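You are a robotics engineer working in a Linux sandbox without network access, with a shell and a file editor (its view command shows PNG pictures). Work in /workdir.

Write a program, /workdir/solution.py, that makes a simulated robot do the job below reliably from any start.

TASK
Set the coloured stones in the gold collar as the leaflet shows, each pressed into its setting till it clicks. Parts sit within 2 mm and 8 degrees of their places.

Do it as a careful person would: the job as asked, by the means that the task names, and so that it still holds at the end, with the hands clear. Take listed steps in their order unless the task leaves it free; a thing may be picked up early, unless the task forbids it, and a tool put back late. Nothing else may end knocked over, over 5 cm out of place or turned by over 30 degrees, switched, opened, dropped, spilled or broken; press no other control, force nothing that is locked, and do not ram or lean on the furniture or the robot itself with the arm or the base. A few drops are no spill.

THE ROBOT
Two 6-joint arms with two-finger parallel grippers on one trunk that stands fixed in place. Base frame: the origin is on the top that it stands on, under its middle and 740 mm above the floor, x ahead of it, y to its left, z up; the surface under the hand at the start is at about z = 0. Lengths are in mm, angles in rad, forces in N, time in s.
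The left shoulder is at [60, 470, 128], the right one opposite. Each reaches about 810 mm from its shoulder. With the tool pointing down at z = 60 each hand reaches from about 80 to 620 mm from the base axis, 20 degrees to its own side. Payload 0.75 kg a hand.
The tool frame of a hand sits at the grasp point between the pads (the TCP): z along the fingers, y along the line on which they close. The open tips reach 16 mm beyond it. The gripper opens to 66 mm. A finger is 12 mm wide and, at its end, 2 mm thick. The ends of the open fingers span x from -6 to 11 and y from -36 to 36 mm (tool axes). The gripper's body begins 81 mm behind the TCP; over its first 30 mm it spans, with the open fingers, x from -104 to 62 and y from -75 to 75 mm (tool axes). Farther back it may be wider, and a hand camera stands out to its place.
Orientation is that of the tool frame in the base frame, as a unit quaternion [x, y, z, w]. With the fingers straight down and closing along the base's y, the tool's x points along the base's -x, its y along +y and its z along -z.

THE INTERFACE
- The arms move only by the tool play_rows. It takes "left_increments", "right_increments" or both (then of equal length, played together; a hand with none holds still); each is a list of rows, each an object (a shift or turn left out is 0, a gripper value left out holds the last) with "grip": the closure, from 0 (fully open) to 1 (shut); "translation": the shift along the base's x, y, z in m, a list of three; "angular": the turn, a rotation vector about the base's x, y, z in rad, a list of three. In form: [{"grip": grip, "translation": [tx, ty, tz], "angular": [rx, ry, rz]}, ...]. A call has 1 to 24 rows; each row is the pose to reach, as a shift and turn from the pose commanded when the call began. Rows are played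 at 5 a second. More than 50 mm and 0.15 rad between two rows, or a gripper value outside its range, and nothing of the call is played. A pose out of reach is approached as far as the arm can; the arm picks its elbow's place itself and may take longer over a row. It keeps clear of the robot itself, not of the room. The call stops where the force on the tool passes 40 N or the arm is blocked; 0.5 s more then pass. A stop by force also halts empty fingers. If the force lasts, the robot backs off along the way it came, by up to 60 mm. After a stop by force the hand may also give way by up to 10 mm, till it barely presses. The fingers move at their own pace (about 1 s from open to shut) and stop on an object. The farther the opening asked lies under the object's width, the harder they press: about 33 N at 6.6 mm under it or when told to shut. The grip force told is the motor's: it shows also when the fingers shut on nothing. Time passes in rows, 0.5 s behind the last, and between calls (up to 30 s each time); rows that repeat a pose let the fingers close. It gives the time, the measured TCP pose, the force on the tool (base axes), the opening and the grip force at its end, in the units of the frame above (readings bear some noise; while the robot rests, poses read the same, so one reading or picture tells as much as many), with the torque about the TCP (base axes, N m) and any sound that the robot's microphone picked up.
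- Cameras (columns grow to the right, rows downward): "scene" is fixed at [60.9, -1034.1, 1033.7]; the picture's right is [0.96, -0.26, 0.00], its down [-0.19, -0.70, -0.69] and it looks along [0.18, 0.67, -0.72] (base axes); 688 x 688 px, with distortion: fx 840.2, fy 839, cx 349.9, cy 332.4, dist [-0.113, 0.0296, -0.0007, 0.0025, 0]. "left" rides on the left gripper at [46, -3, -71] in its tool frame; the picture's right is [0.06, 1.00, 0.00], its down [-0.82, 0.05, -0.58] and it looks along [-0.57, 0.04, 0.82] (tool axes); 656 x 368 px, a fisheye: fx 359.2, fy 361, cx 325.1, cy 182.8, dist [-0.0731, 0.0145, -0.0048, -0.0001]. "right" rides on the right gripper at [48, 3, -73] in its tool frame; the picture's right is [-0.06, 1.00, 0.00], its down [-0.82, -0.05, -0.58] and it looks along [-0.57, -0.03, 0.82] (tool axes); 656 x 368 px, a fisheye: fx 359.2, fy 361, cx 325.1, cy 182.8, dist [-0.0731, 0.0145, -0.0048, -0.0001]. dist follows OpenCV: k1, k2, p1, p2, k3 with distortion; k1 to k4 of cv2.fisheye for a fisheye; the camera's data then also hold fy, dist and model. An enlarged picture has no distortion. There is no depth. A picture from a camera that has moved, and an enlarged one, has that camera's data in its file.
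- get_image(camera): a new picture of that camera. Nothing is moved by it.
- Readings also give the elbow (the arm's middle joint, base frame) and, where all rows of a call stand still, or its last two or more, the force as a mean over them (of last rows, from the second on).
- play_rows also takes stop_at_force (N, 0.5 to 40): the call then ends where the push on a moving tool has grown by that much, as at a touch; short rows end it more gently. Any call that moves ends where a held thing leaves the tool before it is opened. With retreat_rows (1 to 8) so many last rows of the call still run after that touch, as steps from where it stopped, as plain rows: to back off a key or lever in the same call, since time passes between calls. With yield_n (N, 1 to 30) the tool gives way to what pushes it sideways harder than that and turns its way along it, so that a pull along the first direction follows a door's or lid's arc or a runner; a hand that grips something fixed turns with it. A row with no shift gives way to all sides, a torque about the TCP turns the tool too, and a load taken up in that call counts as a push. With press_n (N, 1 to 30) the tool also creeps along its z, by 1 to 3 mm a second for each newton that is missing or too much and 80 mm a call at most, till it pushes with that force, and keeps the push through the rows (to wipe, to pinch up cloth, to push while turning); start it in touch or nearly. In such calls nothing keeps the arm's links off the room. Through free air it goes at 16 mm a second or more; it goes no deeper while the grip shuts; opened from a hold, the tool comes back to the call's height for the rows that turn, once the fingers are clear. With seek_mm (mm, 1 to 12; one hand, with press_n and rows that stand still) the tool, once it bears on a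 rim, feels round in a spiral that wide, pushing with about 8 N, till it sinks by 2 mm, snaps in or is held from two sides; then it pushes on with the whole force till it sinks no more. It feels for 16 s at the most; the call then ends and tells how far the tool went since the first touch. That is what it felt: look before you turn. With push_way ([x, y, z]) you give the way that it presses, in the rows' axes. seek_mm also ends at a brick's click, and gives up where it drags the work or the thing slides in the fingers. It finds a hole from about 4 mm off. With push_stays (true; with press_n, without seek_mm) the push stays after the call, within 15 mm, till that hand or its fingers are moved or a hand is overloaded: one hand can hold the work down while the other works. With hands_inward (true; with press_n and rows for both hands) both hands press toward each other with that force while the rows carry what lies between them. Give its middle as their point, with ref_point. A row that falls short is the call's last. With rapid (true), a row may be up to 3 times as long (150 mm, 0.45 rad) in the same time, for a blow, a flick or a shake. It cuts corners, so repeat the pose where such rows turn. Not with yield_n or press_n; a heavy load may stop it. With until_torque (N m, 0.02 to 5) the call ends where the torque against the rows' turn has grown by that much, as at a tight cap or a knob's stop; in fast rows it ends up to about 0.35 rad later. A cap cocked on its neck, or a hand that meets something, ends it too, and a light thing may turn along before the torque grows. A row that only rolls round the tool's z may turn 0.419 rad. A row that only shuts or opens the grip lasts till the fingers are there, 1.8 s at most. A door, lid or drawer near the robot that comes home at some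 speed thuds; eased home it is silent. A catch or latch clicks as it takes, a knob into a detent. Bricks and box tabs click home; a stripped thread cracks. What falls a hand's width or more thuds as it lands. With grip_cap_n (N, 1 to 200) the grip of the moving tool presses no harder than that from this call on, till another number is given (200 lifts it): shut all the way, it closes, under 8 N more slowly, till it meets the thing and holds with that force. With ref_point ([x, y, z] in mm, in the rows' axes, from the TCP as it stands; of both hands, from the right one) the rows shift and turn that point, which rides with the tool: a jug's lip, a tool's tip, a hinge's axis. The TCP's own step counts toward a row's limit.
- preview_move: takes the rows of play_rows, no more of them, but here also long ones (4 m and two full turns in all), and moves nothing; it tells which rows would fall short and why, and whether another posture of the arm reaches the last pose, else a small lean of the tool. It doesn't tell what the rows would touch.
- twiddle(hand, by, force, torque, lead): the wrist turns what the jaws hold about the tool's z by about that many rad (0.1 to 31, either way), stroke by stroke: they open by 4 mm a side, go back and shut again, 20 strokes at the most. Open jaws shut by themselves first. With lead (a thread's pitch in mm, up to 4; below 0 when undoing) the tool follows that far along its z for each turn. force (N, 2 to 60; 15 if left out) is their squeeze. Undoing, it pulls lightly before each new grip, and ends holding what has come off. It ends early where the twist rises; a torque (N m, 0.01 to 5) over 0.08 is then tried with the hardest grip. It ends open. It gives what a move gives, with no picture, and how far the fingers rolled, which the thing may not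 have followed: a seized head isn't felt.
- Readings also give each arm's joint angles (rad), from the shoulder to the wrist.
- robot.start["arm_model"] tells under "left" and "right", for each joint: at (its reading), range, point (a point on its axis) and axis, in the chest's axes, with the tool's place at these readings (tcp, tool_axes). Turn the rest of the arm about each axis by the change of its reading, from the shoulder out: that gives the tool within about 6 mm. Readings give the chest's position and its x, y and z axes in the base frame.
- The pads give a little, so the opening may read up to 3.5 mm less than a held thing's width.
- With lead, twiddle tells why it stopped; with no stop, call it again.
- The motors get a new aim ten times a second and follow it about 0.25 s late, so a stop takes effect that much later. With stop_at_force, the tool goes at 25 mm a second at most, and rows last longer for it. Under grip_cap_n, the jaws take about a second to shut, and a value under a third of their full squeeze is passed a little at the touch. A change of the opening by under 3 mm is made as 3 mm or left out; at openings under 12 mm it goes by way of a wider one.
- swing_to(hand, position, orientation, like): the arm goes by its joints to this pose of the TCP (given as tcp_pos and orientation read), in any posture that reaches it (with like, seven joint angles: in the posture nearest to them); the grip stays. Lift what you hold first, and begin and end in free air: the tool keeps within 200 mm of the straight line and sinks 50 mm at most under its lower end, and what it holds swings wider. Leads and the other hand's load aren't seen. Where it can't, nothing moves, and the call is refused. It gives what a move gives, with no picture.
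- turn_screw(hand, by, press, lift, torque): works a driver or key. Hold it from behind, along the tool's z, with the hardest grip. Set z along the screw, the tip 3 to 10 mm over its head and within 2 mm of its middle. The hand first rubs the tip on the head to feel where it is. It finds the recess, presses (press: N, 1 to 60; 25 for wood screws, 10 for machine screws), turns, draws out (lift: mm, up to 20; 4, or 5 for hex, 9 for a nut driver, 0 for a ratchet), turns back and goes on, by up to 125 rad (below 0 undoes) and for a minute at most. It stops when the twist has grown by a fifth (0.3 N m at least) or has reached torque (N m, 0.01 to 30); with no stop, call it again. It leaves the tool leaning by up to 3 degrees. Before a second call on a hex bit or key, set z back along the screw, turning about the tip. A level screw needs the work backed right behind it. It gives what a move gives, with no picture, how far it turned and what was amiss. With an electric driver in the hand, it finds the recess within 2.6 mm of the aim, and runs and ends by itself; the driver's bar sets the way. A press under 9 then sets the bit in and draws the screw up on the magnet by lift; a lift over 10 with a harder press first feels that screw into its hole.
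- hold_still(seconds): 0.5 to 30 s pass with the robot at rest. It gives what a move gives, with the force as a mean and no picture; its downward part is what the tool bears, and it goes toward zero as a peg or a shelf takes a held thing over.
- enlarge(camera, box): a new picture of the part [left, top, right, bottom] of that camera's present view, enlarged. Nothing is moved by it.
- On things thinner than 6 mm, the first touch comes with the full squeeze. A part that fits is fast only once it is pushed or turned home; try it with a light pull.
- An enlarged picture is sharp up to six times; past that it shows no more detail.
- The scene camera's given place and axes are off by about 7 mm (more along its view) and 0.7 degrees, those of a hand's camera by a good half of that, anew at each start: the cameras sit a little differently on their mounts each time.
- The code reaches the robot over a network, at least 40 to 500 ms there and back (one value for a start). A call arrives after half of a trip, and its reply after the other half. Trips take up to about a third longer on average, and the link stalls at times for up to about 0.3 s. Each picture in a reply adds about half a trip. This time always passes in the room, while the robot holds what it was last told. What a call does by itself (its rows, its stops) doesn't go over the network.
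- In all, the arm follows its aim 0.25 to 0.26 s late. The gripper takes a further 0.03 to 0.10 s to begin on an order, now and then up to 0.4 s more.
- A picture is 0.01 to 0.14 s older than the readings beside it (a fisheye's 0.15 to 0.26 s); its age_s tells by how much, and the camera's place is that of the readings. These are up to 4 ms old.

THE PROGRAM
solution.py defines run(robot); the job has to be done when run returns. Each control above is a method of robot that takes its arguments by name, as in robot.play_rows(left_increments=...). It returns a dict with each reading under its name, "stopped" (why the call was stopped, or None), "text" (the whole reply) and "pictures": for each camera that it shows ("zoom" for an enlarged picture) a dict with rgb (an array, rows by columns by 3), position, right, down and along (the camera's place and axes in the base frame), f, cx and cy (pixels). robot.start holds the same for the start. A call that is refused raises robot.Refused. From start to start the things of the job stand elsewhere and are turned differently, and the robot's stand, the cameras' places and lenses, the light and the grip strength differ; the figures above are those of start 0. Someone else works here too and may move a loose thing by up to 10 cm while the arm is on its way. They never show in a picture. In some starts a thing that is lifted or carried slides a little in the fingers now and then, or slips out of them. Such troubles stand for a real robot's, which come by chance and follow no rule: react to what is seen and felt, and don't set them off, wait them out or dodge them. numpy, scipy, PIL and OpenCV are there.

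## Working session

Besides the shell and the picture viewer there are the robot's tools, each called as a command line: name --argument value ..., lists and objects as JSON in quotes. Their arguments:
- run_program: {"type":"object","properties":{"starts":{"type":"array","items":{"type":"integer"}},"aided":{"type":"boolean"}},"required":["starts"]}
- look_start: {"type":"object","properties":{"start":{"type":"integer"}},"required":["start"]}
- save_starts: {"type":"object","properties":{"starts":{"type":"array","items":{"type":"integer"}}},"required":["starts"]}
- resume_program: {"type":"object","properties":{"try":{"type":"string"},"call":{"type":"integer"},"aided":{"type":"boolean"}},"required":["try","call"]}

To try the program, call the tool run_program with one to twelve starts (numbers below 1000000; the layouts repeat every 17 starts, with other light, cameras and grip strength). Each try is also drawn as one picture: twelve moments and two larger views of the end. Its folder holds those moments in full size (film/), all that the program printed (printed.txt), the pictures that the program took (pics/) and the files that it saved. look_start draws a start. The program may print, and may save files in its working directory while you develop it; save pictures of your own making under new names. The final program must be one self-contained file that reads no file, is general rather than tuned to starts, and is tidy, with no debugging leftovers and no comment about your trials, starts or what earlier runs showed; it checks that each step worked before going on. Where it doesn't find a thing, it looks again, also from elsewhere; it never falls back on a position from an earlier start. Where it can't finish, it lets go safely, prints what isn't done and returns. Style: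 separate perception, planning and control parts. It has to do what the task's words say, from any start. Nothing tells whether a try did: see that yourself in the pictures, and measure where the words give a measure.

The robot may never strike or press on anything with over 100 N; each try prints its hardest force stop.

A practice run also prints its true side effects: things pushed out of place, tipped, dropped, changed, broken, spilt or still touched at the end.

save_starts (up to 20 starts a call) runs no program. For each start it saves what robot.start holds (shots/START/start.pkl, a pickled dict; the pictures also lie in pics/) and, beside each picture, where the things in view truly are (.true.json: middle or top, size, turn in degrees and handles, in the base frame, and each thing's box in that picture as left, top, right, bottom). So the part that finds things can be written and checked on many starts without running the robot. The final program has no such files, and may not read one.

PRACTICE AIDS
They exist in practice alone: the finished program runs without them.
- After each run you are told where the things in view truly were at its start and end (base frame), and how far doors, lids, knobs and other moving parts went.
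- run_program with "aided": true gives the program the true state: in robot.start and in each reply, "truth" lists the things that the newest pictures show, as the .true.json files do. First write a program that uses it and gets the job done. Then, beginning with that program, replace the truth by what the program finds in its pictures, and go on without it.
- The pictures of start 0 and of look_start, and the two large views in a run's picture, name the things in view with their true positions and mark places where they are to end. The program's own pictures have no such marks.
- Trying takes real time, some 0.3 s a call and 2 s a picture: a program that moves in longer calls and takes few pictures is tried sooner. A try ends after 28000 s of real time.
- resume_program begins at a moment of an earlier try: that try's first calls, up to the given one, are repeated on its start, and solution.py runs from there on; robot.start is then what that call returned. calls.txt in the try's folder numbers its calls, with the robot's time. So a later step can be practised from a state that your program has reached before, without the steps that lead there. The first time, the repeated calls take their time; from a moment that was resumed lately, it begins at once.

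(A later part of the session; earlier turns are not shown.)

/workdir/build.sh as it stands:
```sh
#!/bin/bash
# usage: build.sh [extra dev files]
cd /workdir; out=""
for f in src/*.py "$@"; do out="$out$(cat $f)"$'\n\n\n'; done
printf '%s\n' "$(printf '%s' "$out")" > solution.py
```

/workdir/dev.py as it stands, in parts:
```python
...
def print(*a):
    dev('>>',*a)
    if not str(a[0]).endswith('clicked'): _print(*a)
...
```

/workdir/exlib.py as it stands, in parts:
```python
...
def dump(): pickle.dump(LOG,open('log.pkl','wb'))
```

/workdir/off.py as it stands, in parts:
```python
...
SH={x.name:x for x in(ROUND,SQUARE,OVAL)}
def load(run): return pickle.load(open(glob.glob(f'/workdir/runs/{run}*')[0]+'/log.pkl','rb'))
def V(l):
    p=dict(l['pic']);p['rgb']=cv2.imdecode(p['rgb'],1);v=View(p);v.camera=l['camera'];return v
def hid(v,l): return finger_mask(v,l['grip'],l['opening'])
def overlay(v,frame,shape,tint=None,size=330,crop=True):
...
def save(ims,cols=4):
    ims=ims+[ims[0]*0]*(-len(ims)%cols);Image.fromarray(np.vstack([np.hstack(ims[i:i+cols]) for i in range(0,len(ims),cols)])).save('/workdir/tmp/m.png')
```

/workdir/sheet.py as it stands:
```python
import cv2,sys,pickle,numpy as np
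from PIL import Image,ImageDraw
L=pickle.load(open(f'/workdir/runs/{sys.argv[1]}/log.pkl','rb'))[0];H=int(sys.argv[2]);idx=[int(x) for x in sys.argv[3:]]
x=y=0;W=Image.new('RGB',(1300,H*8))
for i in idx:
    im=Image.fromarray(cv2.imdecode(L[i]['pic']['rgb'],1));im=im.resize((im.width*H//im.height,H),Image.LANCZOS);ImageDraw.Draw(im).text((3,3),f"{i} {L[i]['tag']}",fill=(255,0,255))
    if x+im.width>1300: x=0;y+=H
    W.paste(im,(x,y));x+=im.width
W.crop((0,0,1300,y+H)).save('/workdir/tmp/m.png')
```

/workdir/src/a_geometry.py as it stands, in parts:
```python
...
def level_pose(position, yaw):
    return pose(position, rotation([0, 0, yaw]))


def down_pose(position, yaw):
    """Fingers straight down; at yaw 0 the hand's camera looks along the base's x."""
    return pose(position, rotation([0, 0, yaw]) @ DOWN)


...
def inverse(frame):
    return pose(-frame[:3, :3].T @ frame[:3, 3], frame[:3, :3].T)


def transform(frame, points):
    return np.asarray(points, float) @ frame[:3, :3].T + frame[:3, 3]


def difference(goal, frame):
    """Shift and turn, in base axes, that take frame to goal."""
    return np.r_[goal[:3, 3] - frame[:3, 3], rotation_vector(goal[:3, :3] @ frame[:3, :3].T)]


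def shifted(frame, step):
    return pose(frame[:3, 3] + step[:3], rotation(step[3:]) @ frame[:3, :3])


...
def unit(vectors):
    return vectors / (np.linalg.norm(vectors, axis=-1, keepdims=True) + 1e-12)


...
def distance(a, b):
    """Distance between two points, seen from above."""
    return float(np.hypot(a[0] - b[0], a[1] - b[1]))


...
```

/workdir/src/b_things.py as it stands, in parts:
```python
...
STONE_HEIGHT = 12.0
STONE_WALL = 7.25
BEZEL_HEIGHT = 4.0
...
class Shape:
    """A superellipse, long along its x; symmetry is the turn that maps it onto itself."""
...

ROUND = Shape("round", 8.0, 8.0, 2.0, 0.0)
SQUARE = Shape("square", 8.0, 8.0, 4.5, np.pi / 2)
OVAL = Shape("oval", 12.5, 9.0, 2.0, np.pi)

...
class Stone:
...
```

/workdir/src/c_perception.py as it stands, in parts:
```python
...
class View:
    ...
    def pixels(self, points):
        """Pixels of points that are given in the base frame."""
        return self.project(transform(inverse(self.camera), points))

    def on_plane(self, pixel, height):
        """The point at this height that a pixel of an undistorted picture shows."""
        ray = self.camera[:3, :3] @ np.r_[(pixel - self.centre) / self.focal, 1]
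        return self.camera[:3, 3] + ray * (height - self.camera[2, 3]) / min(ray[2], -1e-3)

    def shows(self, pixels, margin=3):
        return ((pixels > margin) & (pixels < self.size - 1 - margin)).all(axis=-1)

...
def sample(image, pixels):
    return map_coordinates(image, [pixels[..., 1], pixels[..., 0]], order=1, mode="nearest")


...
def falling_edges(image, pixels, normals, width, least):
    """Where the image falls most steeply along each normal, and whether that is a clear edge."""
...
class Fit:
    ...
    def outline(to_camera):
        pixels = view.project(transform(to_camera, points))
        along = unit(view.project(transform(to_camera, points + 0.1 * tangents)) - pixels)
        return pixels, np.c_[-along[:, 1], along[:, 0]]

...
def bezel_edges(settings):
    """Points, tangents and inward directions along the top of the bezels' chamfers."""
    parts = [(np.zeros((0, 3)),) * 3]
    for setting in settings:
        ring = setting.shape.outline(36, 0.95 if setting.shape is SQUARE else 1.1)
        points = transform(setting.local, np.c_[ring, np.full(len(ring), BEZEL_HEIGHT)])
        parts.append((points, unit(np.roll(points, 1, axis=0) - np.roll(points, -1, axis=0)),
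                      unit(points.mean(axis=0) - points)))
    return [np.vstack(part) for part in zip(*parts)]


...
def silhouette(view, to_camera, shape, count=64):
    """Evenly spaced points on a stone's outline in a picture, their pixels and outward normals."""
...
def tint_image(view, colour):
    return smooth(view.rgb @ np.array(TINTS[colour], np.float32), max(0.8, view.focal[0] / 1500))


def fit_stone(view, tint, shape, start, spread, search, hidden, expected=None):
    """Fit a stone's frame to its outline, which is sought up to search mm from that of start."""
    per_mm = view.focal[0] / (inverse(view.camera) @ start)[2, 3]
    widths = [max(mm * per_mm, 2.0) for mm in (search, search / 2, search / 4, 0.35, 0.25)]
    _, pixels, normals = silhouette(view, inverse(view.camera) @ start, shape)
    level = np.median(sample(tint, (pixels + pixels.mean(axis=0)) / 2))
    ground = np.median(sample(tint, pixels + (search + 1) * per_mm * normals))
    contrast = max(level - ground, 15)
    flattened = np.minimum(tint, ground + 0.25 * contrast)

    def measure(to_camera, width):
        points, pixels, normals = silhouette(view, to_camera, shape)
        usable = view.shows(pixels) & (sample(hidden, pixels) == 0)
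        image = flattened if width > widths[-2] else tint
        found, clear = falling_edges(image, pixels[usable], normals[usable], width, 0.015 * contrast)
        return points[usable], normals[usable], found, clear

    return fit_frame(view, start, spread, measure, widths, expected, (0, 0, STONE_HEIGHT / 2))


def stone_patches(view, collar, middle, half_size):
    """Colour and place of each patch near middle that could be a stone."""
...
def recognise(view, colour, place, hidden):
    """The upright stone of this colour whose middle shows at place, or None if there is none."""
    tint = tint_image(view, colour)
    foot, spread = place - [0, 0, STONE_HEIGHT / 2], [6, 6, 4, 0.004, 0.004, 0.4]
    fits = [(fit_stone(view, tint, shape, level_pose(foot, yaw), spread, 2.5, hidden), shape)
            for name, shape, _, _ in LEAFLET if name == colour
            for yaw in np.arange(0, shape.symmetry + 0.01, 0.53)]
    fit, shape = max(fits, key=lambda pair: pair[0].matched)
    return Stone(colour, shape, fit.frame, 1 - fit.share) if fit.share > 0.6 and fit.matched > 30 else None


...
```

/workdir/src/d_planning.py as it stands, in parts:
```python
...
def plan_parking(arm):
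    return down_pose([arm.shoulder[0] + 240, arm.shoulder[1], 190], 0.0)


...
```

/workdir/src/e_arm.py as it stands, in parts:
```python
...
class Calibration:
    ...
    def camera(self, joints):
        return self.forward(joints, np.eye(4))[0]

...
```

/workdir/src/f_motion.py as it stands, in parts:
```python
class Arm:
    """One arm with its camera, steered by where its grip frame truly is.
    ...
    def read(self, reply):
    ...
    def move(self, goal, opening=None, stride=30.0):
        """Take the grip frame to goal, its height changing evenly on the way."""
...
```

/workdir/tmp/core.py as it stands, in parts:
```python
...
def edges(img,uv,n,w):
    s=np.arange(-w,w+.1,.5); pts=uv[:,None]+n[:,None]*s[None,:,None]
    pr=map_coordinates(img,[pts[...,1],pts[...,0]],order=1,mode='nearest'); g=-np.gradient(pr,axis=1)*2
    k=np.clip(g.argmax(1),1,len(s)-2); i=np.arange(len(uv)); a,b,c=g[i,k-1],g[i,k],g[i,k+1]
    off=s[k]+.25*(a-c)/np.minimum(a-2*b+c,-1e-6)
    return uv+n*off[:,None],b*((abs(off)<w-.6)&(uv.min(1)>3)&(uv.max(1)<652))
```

View /workdir/tmp/m.png

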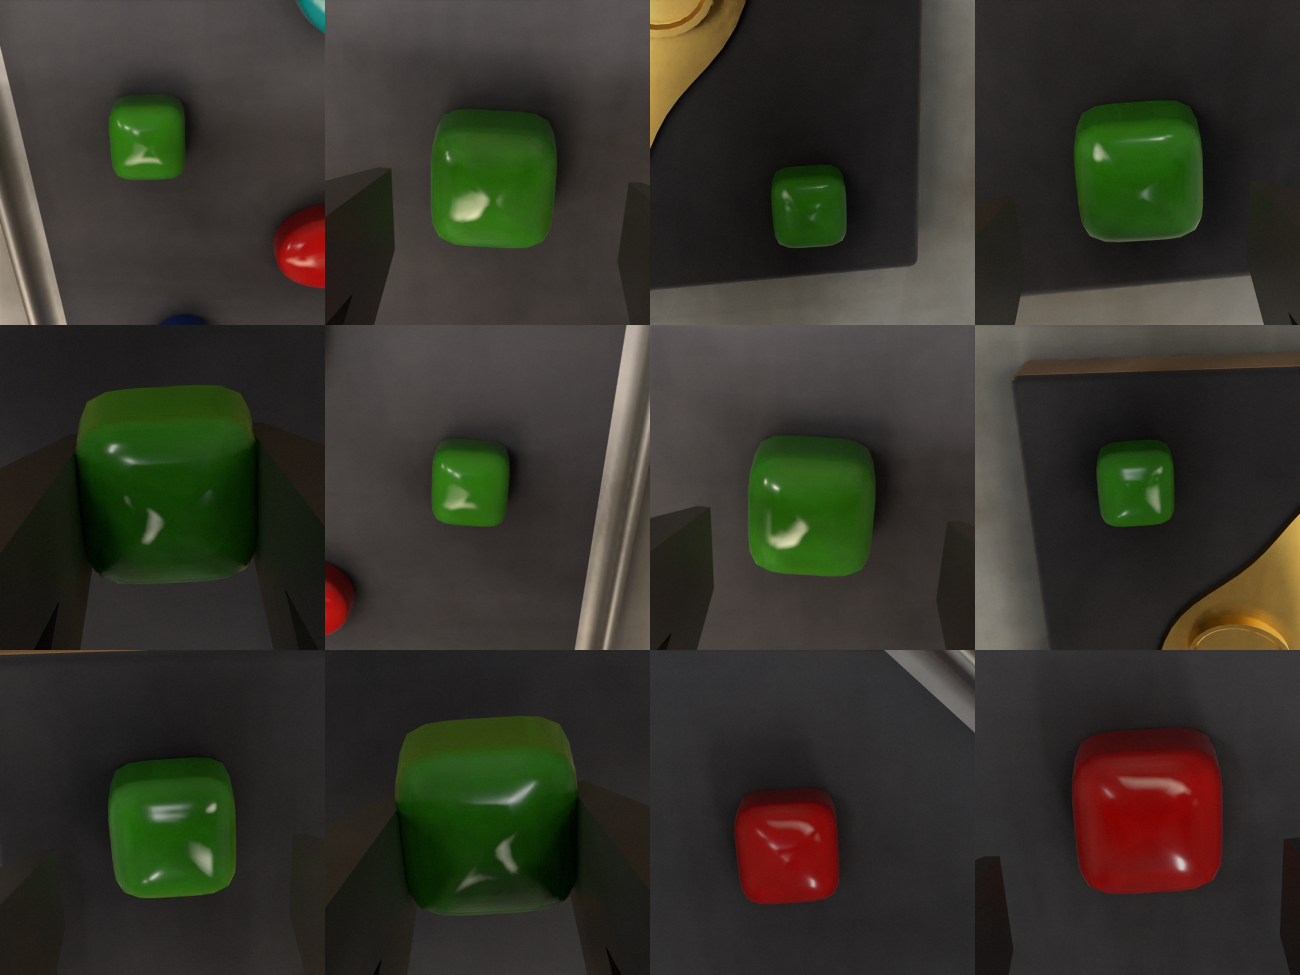

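```bash
cd /workdir && cat > tmp/t10.py <<'E'
exec(open('/workdir/off.py').read())
L,M=load('013');D={'square':[],'round':[],'oval':[]}
for i,l in enumerate(L):
    if i<100 and i not in(6,7) or l['tag'] not in('sight_stone','measure_load'): continue
    v=V(l);h=hid(v,l)
    if l['tag']=='measure_load':
        col,sh,fr=l['load'];sh=SH[sh];f=fit_stone(v,tint_image(v,col),sh,l['grip']@fr,[2,2,2,.004,.004,.1],2.5,h);S=[Stone(col,sh,f.frame)]
    else:
        c=v.on_plane(v.size/2,10);S=[recognise(v,col,p,h) for col,p in stone_patches(v,l['collar'],c,30) if distance(p,c)<14]
    for s in S:
        if s is None: continue
        tc=inverse(v.camera)@s.frame;pts,px,n=silhouette(v,tc,s.shape,160);t=tint_image(v,s.colour)
        fo,cl=falling_edges(t,px,n,.5*v.focal[0]/tc[2,3],.5);cl&=(sample(h,px)==0)&v.shows(px)
        D[s.shape.name].append(dict(i=i,tag=l['tag'],col=s.colour,frame=s.frame,cam=v.camera,f=v.focal,c=v.centre,px=fo[cl],n=n[cl],side=l['side']))
pickle.dump(D,open('tmp/edges.pkl','wb'));print({k:len(x) for k,x in D.items()})
E
python tmp/t10.py
cat > tmp/t11.py <<'E'
exec(open('/workdir/off.py').read())
D=pickle.load(open('tmp/edges.pkl','rb'))
def body(a,b,power,wall,p,top=12,foot=1):
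    o=Shape('x',a,b,power,0).outline(96);t=np.radians(np.arange(0,91,6))
    return np.vstack([np.c_[foot*o,np.zeros(96)]]+[np.c_[np.abs(np.cos(x))**(2/p)*o,np.full(96,wall+(top-wall)*np.sin(x)**(2/p))] for x in t])
def res(d,B,x):
    fr=shifted(d['frame'],np.r_[x[:3],0,0,x[3]]);P=transform(inverse(d['cam'])@fr,B);px=P[:,:2]/P[:,2:]*d['f']+d['c']
    h=px[cv2.convexHull(px.astype(np.float32),returnPoints=False)[:,0]];e=np.roll(h,-1,0)-h;n=unit(np.c_[e[:,1],-e[:,0]]);n*=np.sign(((h-h.mean(0))*n).sum())
    return ((d['px']@n.T)-(h*n).sum(1)).max(1)*P[:,2].mean()/d['f'][0]
for name,(a,b,pw) in dict(square=(8,8,4.5),round=(8,8,2),oval=(12.5,9,2)).items():
    ds=D[name][:14]
    for free in ([],[0,1],[0,1,2]):
        s0=np.array([pw,7.25,2.])
        def f(x):
            s=s0.copy();s[free]=x[:len(free)];B=body(a,b,*s);X=x[len(free):].reshape(-1,4)
            return np.concatenate([np.r_[res(d,B,y),y[3]*.01] for d,y in zip(ds,X)])
        sp=np.zeros((sum(len(d['px'])+1 for d in ds),len(free)+4*len(ds)));sp[:,:len(free)]=1;k=0
        for j,d in enumerate(ds): sp[k:k+len(d['px'])+1,len(free)+4*j:len(free)+4*j+4]=1;k+=len(d['px'])+1
        r=least_squares(f,np.r_[s0[free],np.zeros(4*len(ds))],loss='soft_l1',f_scale=.05,jac_sparsity=sp,diff_step=None,max_nfev=40,x_scale='jac')
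        X=r.x[len(free):].reshape(-1,4)
        print(name,r.x[:len(free)],'mad',np.abs(r.fun).mean().round(4),[(d['i'],round(d['frame'][2,3]+y[2],1)) for d,y in zip(ds,X) if d['tag']!='measure_load'])
E
python tmp/t11.py
```

```text
{'square': 13, 'round': 9, 'oval': 29}
square [] mad 0.0403 [(112, np.float64(0.7)), (113, np.float64(1.6)), (114, np.float64(17.2)), (115, np.float64(18.0)), (181, np.float64(-0.0)), (182, np.float64(1.2)), (183, np.float64(17.9)), (184, np.float64(18.3)), (197, np.float64(-0.1)), (198, np.float64(1.0))]
square [4.57 6.39] mad 0.0219 [(112, np.float64(1.9)), (113, np.float64(2.7)), (114, np.float64(18.4)), (115, np.float64(19.1)), (181, np.float64(1.3)), (182, np.float64(2.2)), (183, np.float64(19.0)), (184, np.float64(19.4)), (197, np.float64(1.3)), (198, np.float64(2.2))]
square [4.57 6.57 1.92] mad 0.0215 [(112, np.float64(1.8)), (113, np.float64(2.6)), (114, np.float64(18.3)), (115, np.float64(19.1)), (181, np.float64(1.1)), (182, np.float64(2.2)), (183, np.float64(19.0)), (184, np.float64(19.3)), (197, np.float64(1.1)), (198, np.float64(2.1))]
round [] mad 0.0325 [(6, np.float64(3.7)), (7, np.float64(3.5)), (187, np.float64(2.9)), (188, np.float64(3.3)), (191, np.float64(2.6)), (192, np.float64(2.5)), (194, np.float64(19.7))]
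round [2.   6.31] mad 0.0157 [(6, np.float64(5.2)), (7, np.float64(4.9)), (187, np.float64(4.6)), (188, np.float64(4.7)), (191, np.float64(4.2)), (192, np.float64(3.9)), (194, np.float64(21.1))]
round [2.   6.65 1.82] mad 0.0141 [(6, np.float64(5.0)), (7, np.float64(4.8)), (187, np.float64(4.4)), (188, np.float64(4.7)), (191, np.float64(4.0)), (192, np.float64(3.8)), (194, np.float64(21.1))]
oval [] mad 0.0343 [(201, np.float64(3.5)), (202, np.float64(3.8)), (205, np.float64(3.4)), (206, np.float64(3.5)), (207, np.float64(20.5)), (208, np.float64(20.2)), (211, np.float64(3.3)), (212, np.float64(3.4)), (213, np.float64(19.6)), (214, np.float64(19.8)), (217, np.float64(2.5))]
oval [1.99 6.64] mad 0.0286 [(201, np.float64(4.5)), (202, np.float64(4.6)), (205, np.float64(4.4)), (206, np.float64(4.4)), (207, np.float64(21.4)), (208, np.float64(21.1)), (211, np.float64(4.2)), (212, np.float64(4.3)), (213, np.float64(20.5)), (214, np.float64(20.7)), (217, np.float64(3.4))]
oval [1.99 6.27 2.19] mad 0.0283 [(201, np.float64(4.7)), (202, np.float64(4.8)), (205, np.float64(4.6)), (206, np.float64(4.5)), (207, np.float64(21.6)), (208, np.float64(21.2)), (211, np.float64(4.4)), (212, np.float64(4.5)), (213, np.float64(20.7)), (214, np.float64(20.8)), (217, np.float64(3.6))]
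```

```bash
cd /workdir && cat > tmp/t12.py <<'E'
exec(open('/workdir/off.py').read())
L,M=load('013')
for i in (114,115,116,117,183,184,185,186,193,194,195,196,207,208,209,210):
    l=L[i];g=l['grip'][:3,3]
    t=min((t for t in l['truth'] if 'stone' in t['name'] and 'tray' not in t['name']),key=lambda t:distance(t['centre'],g))
    print(i,l['tag'],t['name'],t['centre'],t['foot_top_z'],t['tilt'],'grip',g,l['load'] and (l['grip']@l['load'][2])[:3,3])
print([t for t in L[117]['truth'] if 'stone' not in t['name']]);print(L[117]['collar'])
E
python tmp/t12.py
```

```text
114 sight_stone green square stone [202.0, -15.0, 24.0] [18.0, 30.0] 0 grip [196.76 -17.33  53.15] None
115 sight_stone green square stone [202.0, -15.0, 24.0] [18.0, 30.0] 0 grip [197.25 -10.46  36.34] None
116 measure_load green square stone [286.0, -144.0, 52.0] [46.0, 58.0] 1 grip [ 282.64 -139.81   48.83] [ 283.29 -139.15   45.87]
117 insert green square stone [262.0, -171.0, 53.0] [47.0, 59.0] 1 grip [ 259.05 -167.53   49.64] [ 259.38 -167.23   46.25]
183 sight_stone green square stone [201.0, -16.0, 24.0] [18.0, 30.0] 0 grip [193.07 -17.57  54.07] None
184 sight_stone green square stone [201.0, -16.0, 24.0] [18.0, 30.0] 0 grip [193.47 -13.99  37.87] None
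185 measure_load green square stone [287.0, -92.0, 50.0] [44.0, 56.0] 1 grip [283.3  -89.2   47.96] [281.99 -87.93  43.74]
186 insert green square stone [260.0, -67.0, 55.0] [50.0, 61.0] 1 grip [256.14 -65.36  53.48] [254.73 -64.17  49.13]
193 sight_stone yellow round stone [201.0, -15.0, 24.0] [18.0, 30.0] 0 grip [192.54 -18.36  55.8 ] None
194 sight_stone yellow round stone [201.0, -15.0, 24.0] [18.0, 30.0] 0 grip [193.04 -12.26  38.93] None
195 measure_load yellow round stone [279.0, -104.0, 50.0] [44.0, 56.0] 0 grip [274.09 -99.75  48.8 ] [273.99 -99.7   44.58]
196 insert yellow round stone [245.0, -91.0, 50.0] [44.0, 56.0] 0 grip [239.45 -87.87  48.87] [239.65 -87.91  45.28]
207 sight_stone blue oval stone [201.0, -17.0, 24.0] [18.0, 30.0] 0 grip [191.88 -18.76  55.68] None
208 sight_stone blue oval stone [201.0, -17.0, 24.0] [18.0, 30.0] 0 grip [193.3  -13.91  40.98] None
209 measure_load blue oval stone [293.0, -89.0, 48.0] [42.0, 54.0] 0 grip [286.37 -83.26  46.6 ] [286.47 -83.41  43.44]
210 insert blue oval stone [255.0, -35.0, 54.0] [48.0, 60.0] 1 grip [247.32 -30.66  53.47] [247.92 -31.49  50.06]
[{'name': 'red ladybird earring', 'centre': [344.0, 396.0, 5.0], 'size': [18.0, 44.0, 10.0], 'yaw': -132.0, 'tilt': 0, 'foot_top_z': [0.0, 10.0]}, {'name': 'red ladybird earring', 'centre': [271.0, 399.0, 5.0], 'size': [18.0, 44.0, 10.0], 'yaw': -129.0, 'tilt': 0, 'foot_top_z': [0.0, 10.0]}, {'name': 'white ladybird earring', 'centre': [409.0, 397.0, 5.0], 'size': [18.0, 44.0, 10.0], 'yaw': -48.0, 'tilt': 0, 'foot_top_z': [0.0, 10.0]}]
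[[   1.     -0.03    0.    310.  ]
 [   0.03    1.      0.   -114.  ]
 [   0.      0.      1.     21.  ]
 [   0.      0.      0.      1.  ]]
```

```bash
cd /workdir && python - <<'E'
import re
p='src/b_things.py';s=open(p).read()
s=s.replace('STONE_WALL = 7.25','STONE_WALL = 6.5')
s=s.replace('ROUND = Shape("round", 8.0, 8.0, 2.0, 0.0)','ROUND = Shape("round", 8.2, 8.2, 2.0, 0.0)')
s=s.replace('SQUARE = Shape("square", 8.0, 8.0, 4.5, np.pi / 2)','SQUARE = Shape("square", 8.05, 8.05, 4.6, np.pi / 2)')
s=s.replace('OVAL = Shape("oval", 12.5, 9.0, 2.0, np.pi)','OVAL = Shape("oval", 12.75, 9.2, 2.0, np.pi)')
open(p,'w').write(s)
p='src/c_perception.py';s=open(p).read()
s=s.replace('setting.shape.outline(36, 0.95 if setting.shape is SQUARE else 1.1)','setting.shape.outline(36, 0.9)')
open(p,'w').write(s)
E
./build.sh; cat > tmp/t13.py <<'E'
exec(open('/workdir/off.py').read())
L,M=load('013');ims=[];seen=0;bad=0
for i,l in enumerate(L):
    if l['tag']!='survey' or (i<100 and i>12): continue
    v=V(l)
    if v.model: continue
    h=hid(v,l);c=v.on_plane(v.size/2,10)
    for t in l['truth']:
        w=t['name'].split()
        if w[-1]!='stone': continue
        p=np.array(t['centre']);px=v.pixels(p[None])
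        if not v.shows(px,40)[0] or sample(h,px)[0] or p[2]>15: continue
        P=[q for col,q in stone_patches(v,l['collar'],p,40) if col==w[0] and distance(q,p)<16]
        s=P and recognise(v,w[0],P[0],h)
        seen+=1
        if not s or s.misfit>.2 or s.shape.name!=w[1]:
            print(i,t['name'],len(P),s and (s.shape.name,round(s.misfit,2)));q=P[0] if P else p
            f=fit_stone(v,tint_image(v,w[0]),SH[w[1]],level_pose(q-[0,0,6],np.radians(t['yaw'])),[6,6,4,.004,.004,.4],2.5,h)
            ims.append(overlay(v,f.frame,SH[w[1]],tint_image(v,w[0])))
print(seen);save(ims[:12])
E
python tmp/t13.py
```

```text
111 green square stone 1 ('square', 0.22)
111 teal oval stone 1 None
111 teal oval stone 1 ('oval', 0.31)
122 green square stone 1 ('square', 0.3)
122 teal oval stone 1 None
122 teal oval stone 1 None
132 green square stone 1 ('square', 0.39)
132 blue oval stone 1 ('oval', 0.33)
132 teal oval stone 1 None
136 teal oval stone 1 None
150 yellow round stone 0 []
150 red oval stone 0 []
156 green square stone 1 None
156 teal oval stone 1 None
157 teal oval stone 1 None
160 green square stone 1 None
160 blue oval stone 1 None
160 teal oval stone 1 None
166 teal oval stone 1 None
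166 teal oval stone 1 None
176 green square stone 1 None
176 blue oval stone 1 ('oval', 0.38)
176 teal oval stone 1 None
180 teal oval stone 1 None
180 teal oval stone 1 None
241 white round stone 1 None
247 white round stone 1 ('round', 0.22)
247 white round stone 1 ('round', 0.22)
248 white round stone 1 ('round', 0.22)
107
```

View /workdir/tmp/m.png

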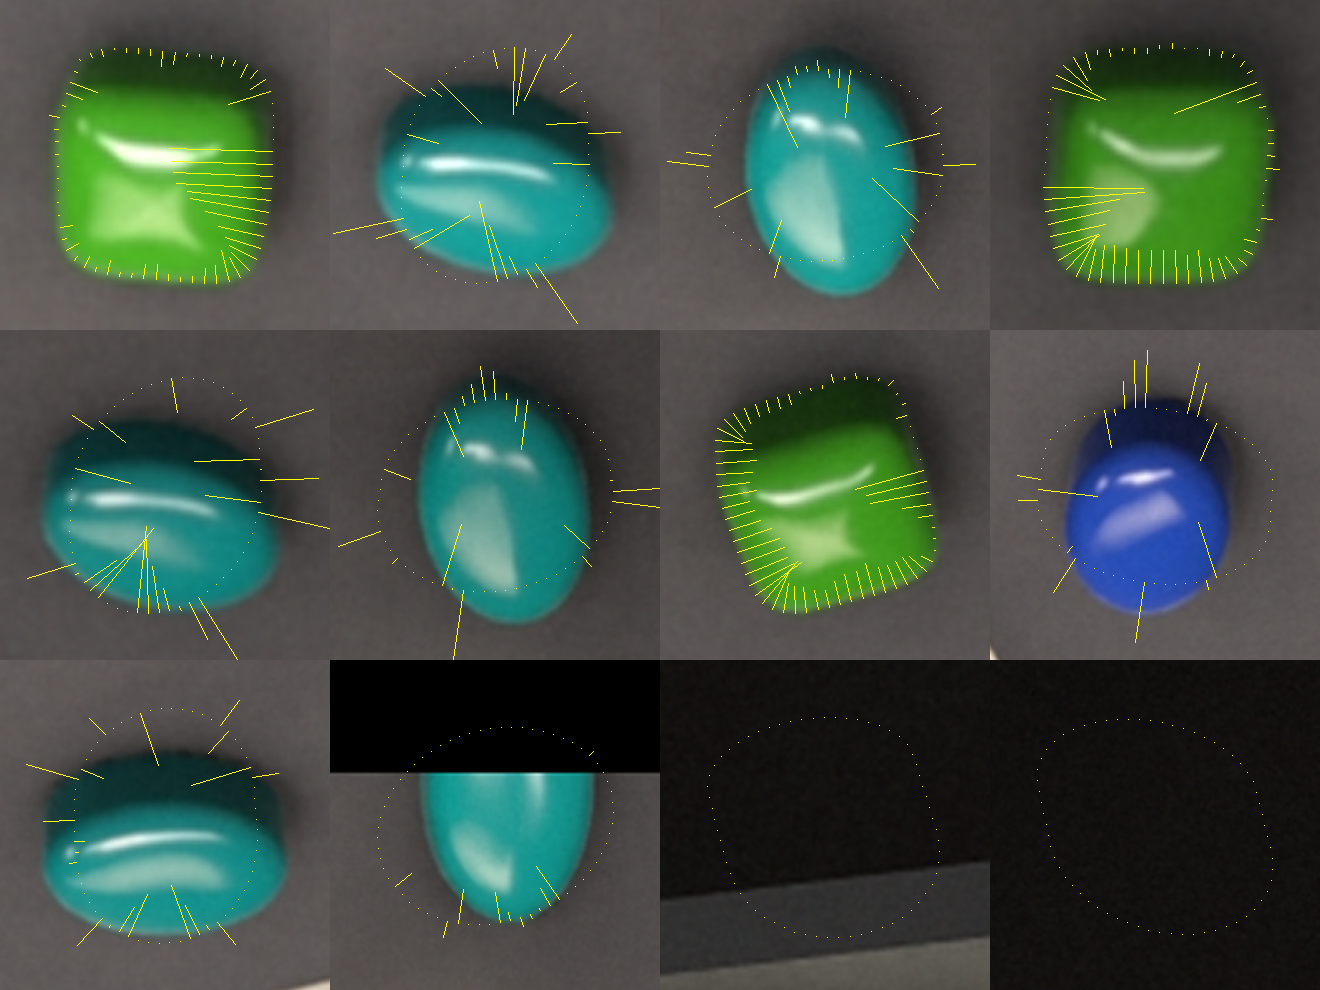

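```bash
cd /workdir && python - <<'E'
p='src/c_perception.py';s=open(p).read()
s=s.replace('''    widths = [max(mm * per_mm, 2.0) for mm in (search, search / 2, search / 4, 0.35, 0.25)]''','''    widths = [max(mm * per_mm, 4.0) for mm in (search, search / 2, search / 4, 0.35, 0.3)]''')
s=s.replace('''        image = flattened if width > widths[-2] else tint
        found, clear = falling_edges(image, pixels[usable], normals[usable], width, 0.015 * contrast)
        return points[usable], normals[usable], found, clear
''','''        points, pixels, normals = points[usable], pixels[usable], normals[usable]
        outermost, clear = falling_edges(flattened, pixels + normals, normals, width, 0.012 * contrast)
        found, sharp = falling_edges(tint, outermost - normals, normals, 2.5, 0.012 * contrast)
        return points, normals, np.where(sharp[:, None], found, outermost), clear
''')
s=s.replace('''    foot, spread = place - [0, 0, STONE_HEIGHT / 2], [6, 6, 4, 0.004, 0.004, 0.4]
''','''    doubt = 0.04 * np.linalg.norm(place - view.camera[:3, 3])
    foot, spread = place - [0, 0, STONE_HEIGHT / 2], [doubt, doubt, doubt, 0.004, 0.004, 0.4]
''')
open(p,'w').write(s)
E
./build.sh; sed -i "s/np.radians(t\['yaw'\])/np.radians(t['yaw']+90)/" tmp/t13.py; python tmp/t13.py; python - <<'E'
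exec(open('/workdir/off.py').read())
L,M=load('013')
for i,l in enumerate(L):
    if l['tag']=='survey' and i>100:
        v=V(l);n=0
        for t in l['truth']:
            if 'lady' in t['name']:
                px=v.pixels(np.array([t['centre']]));n+=int(v.shows(px,30)[0] and not sample(hid(v,l),px)[0])
        if n: print(i,v.model,n,end='; ')
E
```

```text
136 teal oval stone 1 None
150 yellow round stone 0 []
150 red oval stone 0 []
241 white round stone 1 None
107
110 fisheye 1; 121 fisheye 1; 131 fisheye 1; 135 fisheye 1; 154 fisheye 1; 155 None 1; 158 fisheye 2; 159 None 2; 165 fisheye 1; 175 fisheye 1; 179 fisheye 1; 234 fisheye 1; 
```

View /workdir/tmp/m.png

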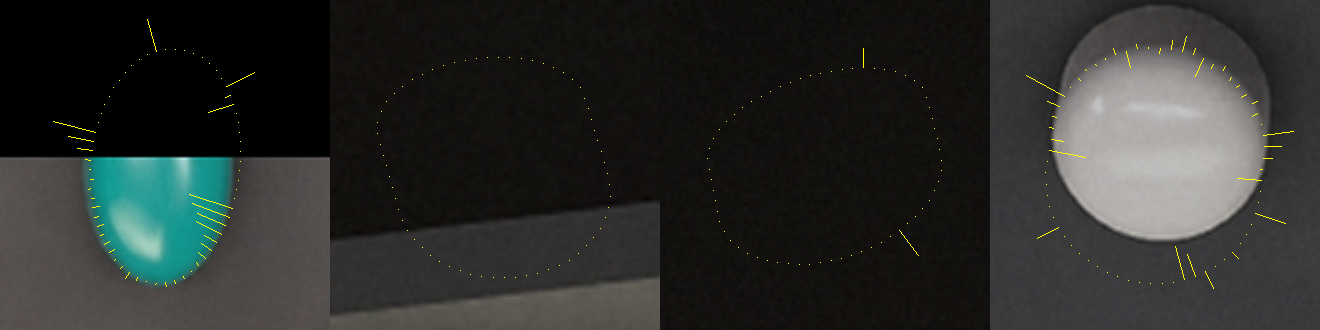

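```bash
cd /workdir && python sheet.py 013_start3 420 155 159 158 110 && python - <<'E'
import pickle,numpy as np
T=pickle.load(open('/workdir/tmp/truth17.pkl','rb'))
print(type(T));k=list(T)[0] if isinstance(T,dict) else 0;print(str(T[k])[:1500])
E
```

```text
<class 'dict'>
[{'name': 'white round stone', 'centre': [321.0, -398.0, 10.0], 'size': [16.0, 16.0, 12.0], 'yaw': -91.0, 'tilt': 0, 'foot_top_z': [4.0, 16.0], 'box': [396, 478, 407, 491]}, {'name': 'green square stone', 'centre': [153.0, 143.0, 10.0], 'size': [16.0, 16.0, 12.0], 'yaw': 80.0, 'tilt': 0, 'foot_top_z': [4.0, 16.0], 'box': [222, 259, 230, 268]}, {'name': 'yellow round stone', 'centre': [211.0, 133.0, 10.0], 'size': [16.0, 16.0, 12.0], 'yaw': 17.0, 'tilt': 0, 'foot_top_z': [4.0, 16.0], 'box': [253, 258, 262, 266]}, {'name': 'red square stone', 'centre': [342.0, -441.0, 10.0], 'size': [16.0, 16.0, 12.0], 'yaw': -58.0, 'tilt': 0, 'foot_top_z': [4.0, 16.0], 'box': [418, 500, 432, 513]}, {'name': 'yellow round stone', 'centre': [264.0, -388.0, 10.0], 'size': [16.0, 16.0, 12.0], 'yaw': -22.0, 'tilt': 0, 'foot_top_z': [4.0, 16.0], 'box': [356, 482, 367, 494]}, {'name': 'green square stone', 'centre': [140.0, 66.0, 10.0], 'size': [16.0, 16.0, 12.0], 'yaw': 75.0, 'tilt': 0, 'foot_top_z': [4.0, 16.0], 'box': [221, 288, 230, 297]}, {'name': 'white round stone', 'centre': [308.0, -474.0, 10.0], 'size': [16.0, 16.0, 12.0], 'yaw': 62.0, 'tilt': 0, 'foot_top_z': [4.0, 16.0], 'box': [403, 525, 414, 538]}, {'name': 'blue oval stone', 'centre': [197.0, 56.0, 10.0], 'size': [18.0, 25.0, 12.0], 'yaw': 52.0, 'tilt': 0, 'foot_top_z': [4.0, 16.0], 'box': [252, 285, 265, 296]}, {'name': 'teal oval stone', 'centre': [231.0, 90.0, 10.0], 'size': [18.0, 25.0, 12.0], 'yaw': -29.0, 'tilt': 0, 'foot_top_z':
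```

View /workdir/tmp/m.png

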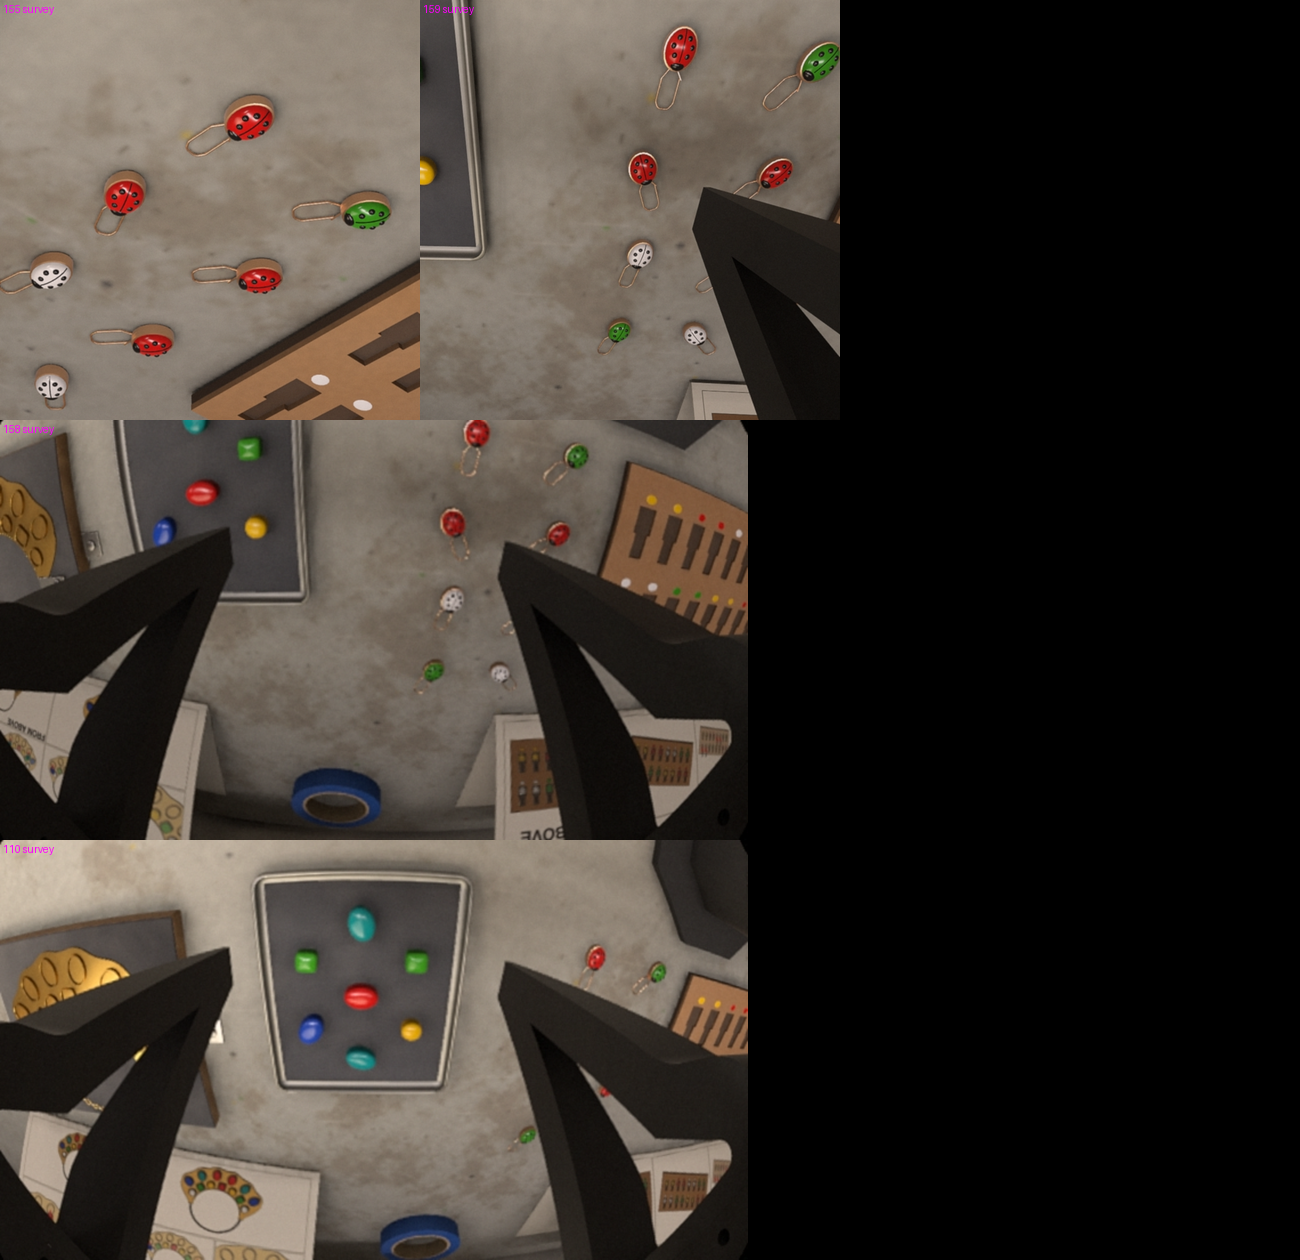

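```bash
cd /workdir && cat > ex10.py <<'E'
def run(robot):
    np.set_printoptions(suppress=True,linewidth=200,precision=1)
    a=Arm(robot,'right');a.move(plan_parking(a))
    f=robot.play_rows
    class R:
        def play_rows(s,**k):
            r=f(**k);print('   ',{k:str(v)[:400] for k,v in r.items() if k not in('truth','pictures','text') and not k.startswith(('left_','right_','chest'))});return r
    a.robot=R()
    for z in (120,60,35,120):
        g=down_pose([205,-413,z],np.radians(-70));a.move(g);print(z,difference(a.grip,g)[:3],a.sag*1000,(a.joints-a.aim)*1000)
E
./build.sh ex10.py
```

```text
(no output)
```

run_program --starts '[3]' --aided true

```text
start 3: the program crashed; ended at 7 s after 5 calls; force stops 0; side effects: none; picture: runs/015_start3/film.png
truly, at the start (base frame, mm): white round stone middle [301.0, -368.0, 10.0], turned -76.0 degrees; green square stone middle [214.0, 180.0, 10.0], turned 92.0 degrees; yellow round stone middle [272.0, 182.0, 10.0], turned 30.0 degrees; red square stone middle [333.0, -405.0, 10.0], turned -42.0 degrees; yellow round stone middle [244.0, -374.0, 10.0], turned -6.0 degrees; green square stone middle [217.0, 102.0, 10.0], turned 88.0 degrees; white round stone middle [309.0, -446.0, 10.0], turned 77.0 degrees; blue oval stone middle [275.0, 104.0, 10.0], turned 64.0 degrees; teal oval stone middle [302.0, 145.0, 10.0], turned -17.0 degrees; red oval stone middle [245.0, 142.0, 10.0], turned 1.0 degrees; red oval stone middle [219.0, -415.0, 10.0], turned 37.0 degrees; teal oval stone middle [188.0, 140.0, 10.0], turned -77.0 degrees; blue oval stone middle [251.0, -451.0, 10.0], turned 15.0 degrees; stone tray middle [276.0, -410.0, 6.0], turned -85.0 degrees; leaflet middle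 [554.0, 610.0, 133.0], turned -90.0 degrees; white ladybird earring middle [409.0, 397.0, 5.0], turned -48.0 degrees
truly, at the end (base frame, mm): white round stone middle [301.0, -368.0, 10.0], turned -76.0 degrees; green square stone middle [214.0, 180.0, 10.0], turned 92.0 degrees; yellow round stone middle [272.0, 182.0, 10.0], turned 30.0 degrees; red square stone middle [333.0, -405.0, 10.0], turned -42.0 degrees; yellow round stone middle [244.0, -374.0, 10.0], turned -6.0 degrees; green square stone middle [217.0, 102.0, 10.0], turned 88.0 degrees; white round stone middle [309.0, -446.0, 10.0], turned 77.0 degrees; blue oval stone middle [275.0, 104.0, 10.0], turned 64.0 degrees; teal oval stone middle [302.0, 145.0, 10.0], turned -17.0 degrees; red oval stone middle [245.0, 142.0, 10.0], turned 1.0 degrees; red oval stone middle [219.0, -415.0, 10.0], turned 37.0 degrees; teal oval stone middle [188.0, 140.0, 10.0], turned -77.0 degrees; blue oval stone middle [251.0, -451.0, 10.0], turned 15.0 degrees; stone tray middle [276.0, -410.0, 6.0], turned -85.0 degrees; leaflet middle [554.0, 610.0, 133.0], turned -90.0 degrees; white ladybird earring middle [409.0, 397.0, 5.0], turned -48.0 degrees
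    {'stopped': 'None', 'time': '5.1', "right joints allow a turn about the tool's z of": '[1.396, -4.538]'}
120 [-1.2  0.2  1.4] [12.6 -0.9 -2.6 -8.   8.9 13.4] [ 18.3  -2.3  -3.4 -11.4  11.6  20.1]
    {'stopped': 'None', 'time': '6.4', 'right hand out of reach, approached as far as the arm can': "row 3 (row 3: the arm would meet the robot's body; short by 14.0 mm and 0.0 rad)", "right joints allow a turn about the tool's z of": '[1.396, -2.618]'}
60 [-0.4 -0.1 14.4] [ 17.2 -19.1 -29.3 -11.6  58.3  20.1] [ 19.2 -26.9 -40.7 -13.2  79.5  23. ]
    {'stopped': 'None', 'time': '7.3', 'right hand out of reach, approached as far as the arm can': "row 1 (row 1: the arm would meet the robot's body; short by 20.0 mm and 0.017 rad)", "right joints allow a turn about the tool's z of": '[1.396, -2.618]'}
35 [-0.7 -0.4 38.8] [ 17.2 -19.1 -29.3 -11.6  58.3  20.1] [  20.4 -109.5 -123.2  -15.2  250.2   25.7]
Traceback (most recent call last):
  File "solution.py", line 1278, in run
    g=down_pose([205,-413,z],np.radians(-70));a.move(g);print(z,difference(a.grip,g)[:3],a.sag*1000,(a.joints-a.aim)*1000)
                                              ~~~~~~^^^
  File "solution.py", line 895, in move
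    self.play(aims + [aims[-1], end - self.sag], opening)
    ~~~~~~~~~^^^^^^^^^^^^^^^^^^^^^^^^^^^^^^^^^^^^^^^^^^^^
  File "solution.py", line 870, in play
    reply = self.robot.play_rows(**{f"{self.side}_increments": rows})
  File "solution.py", line 1275, in play_rows
    r=f(**k);print('   ',{k:str(v)[:400] for k,v in r.items() if k not in('truth','pictures','text') and not k.startswith(('left_','right_','chest'))});return r
Refused: row 1 steps farther than a row can; nothing moved
```

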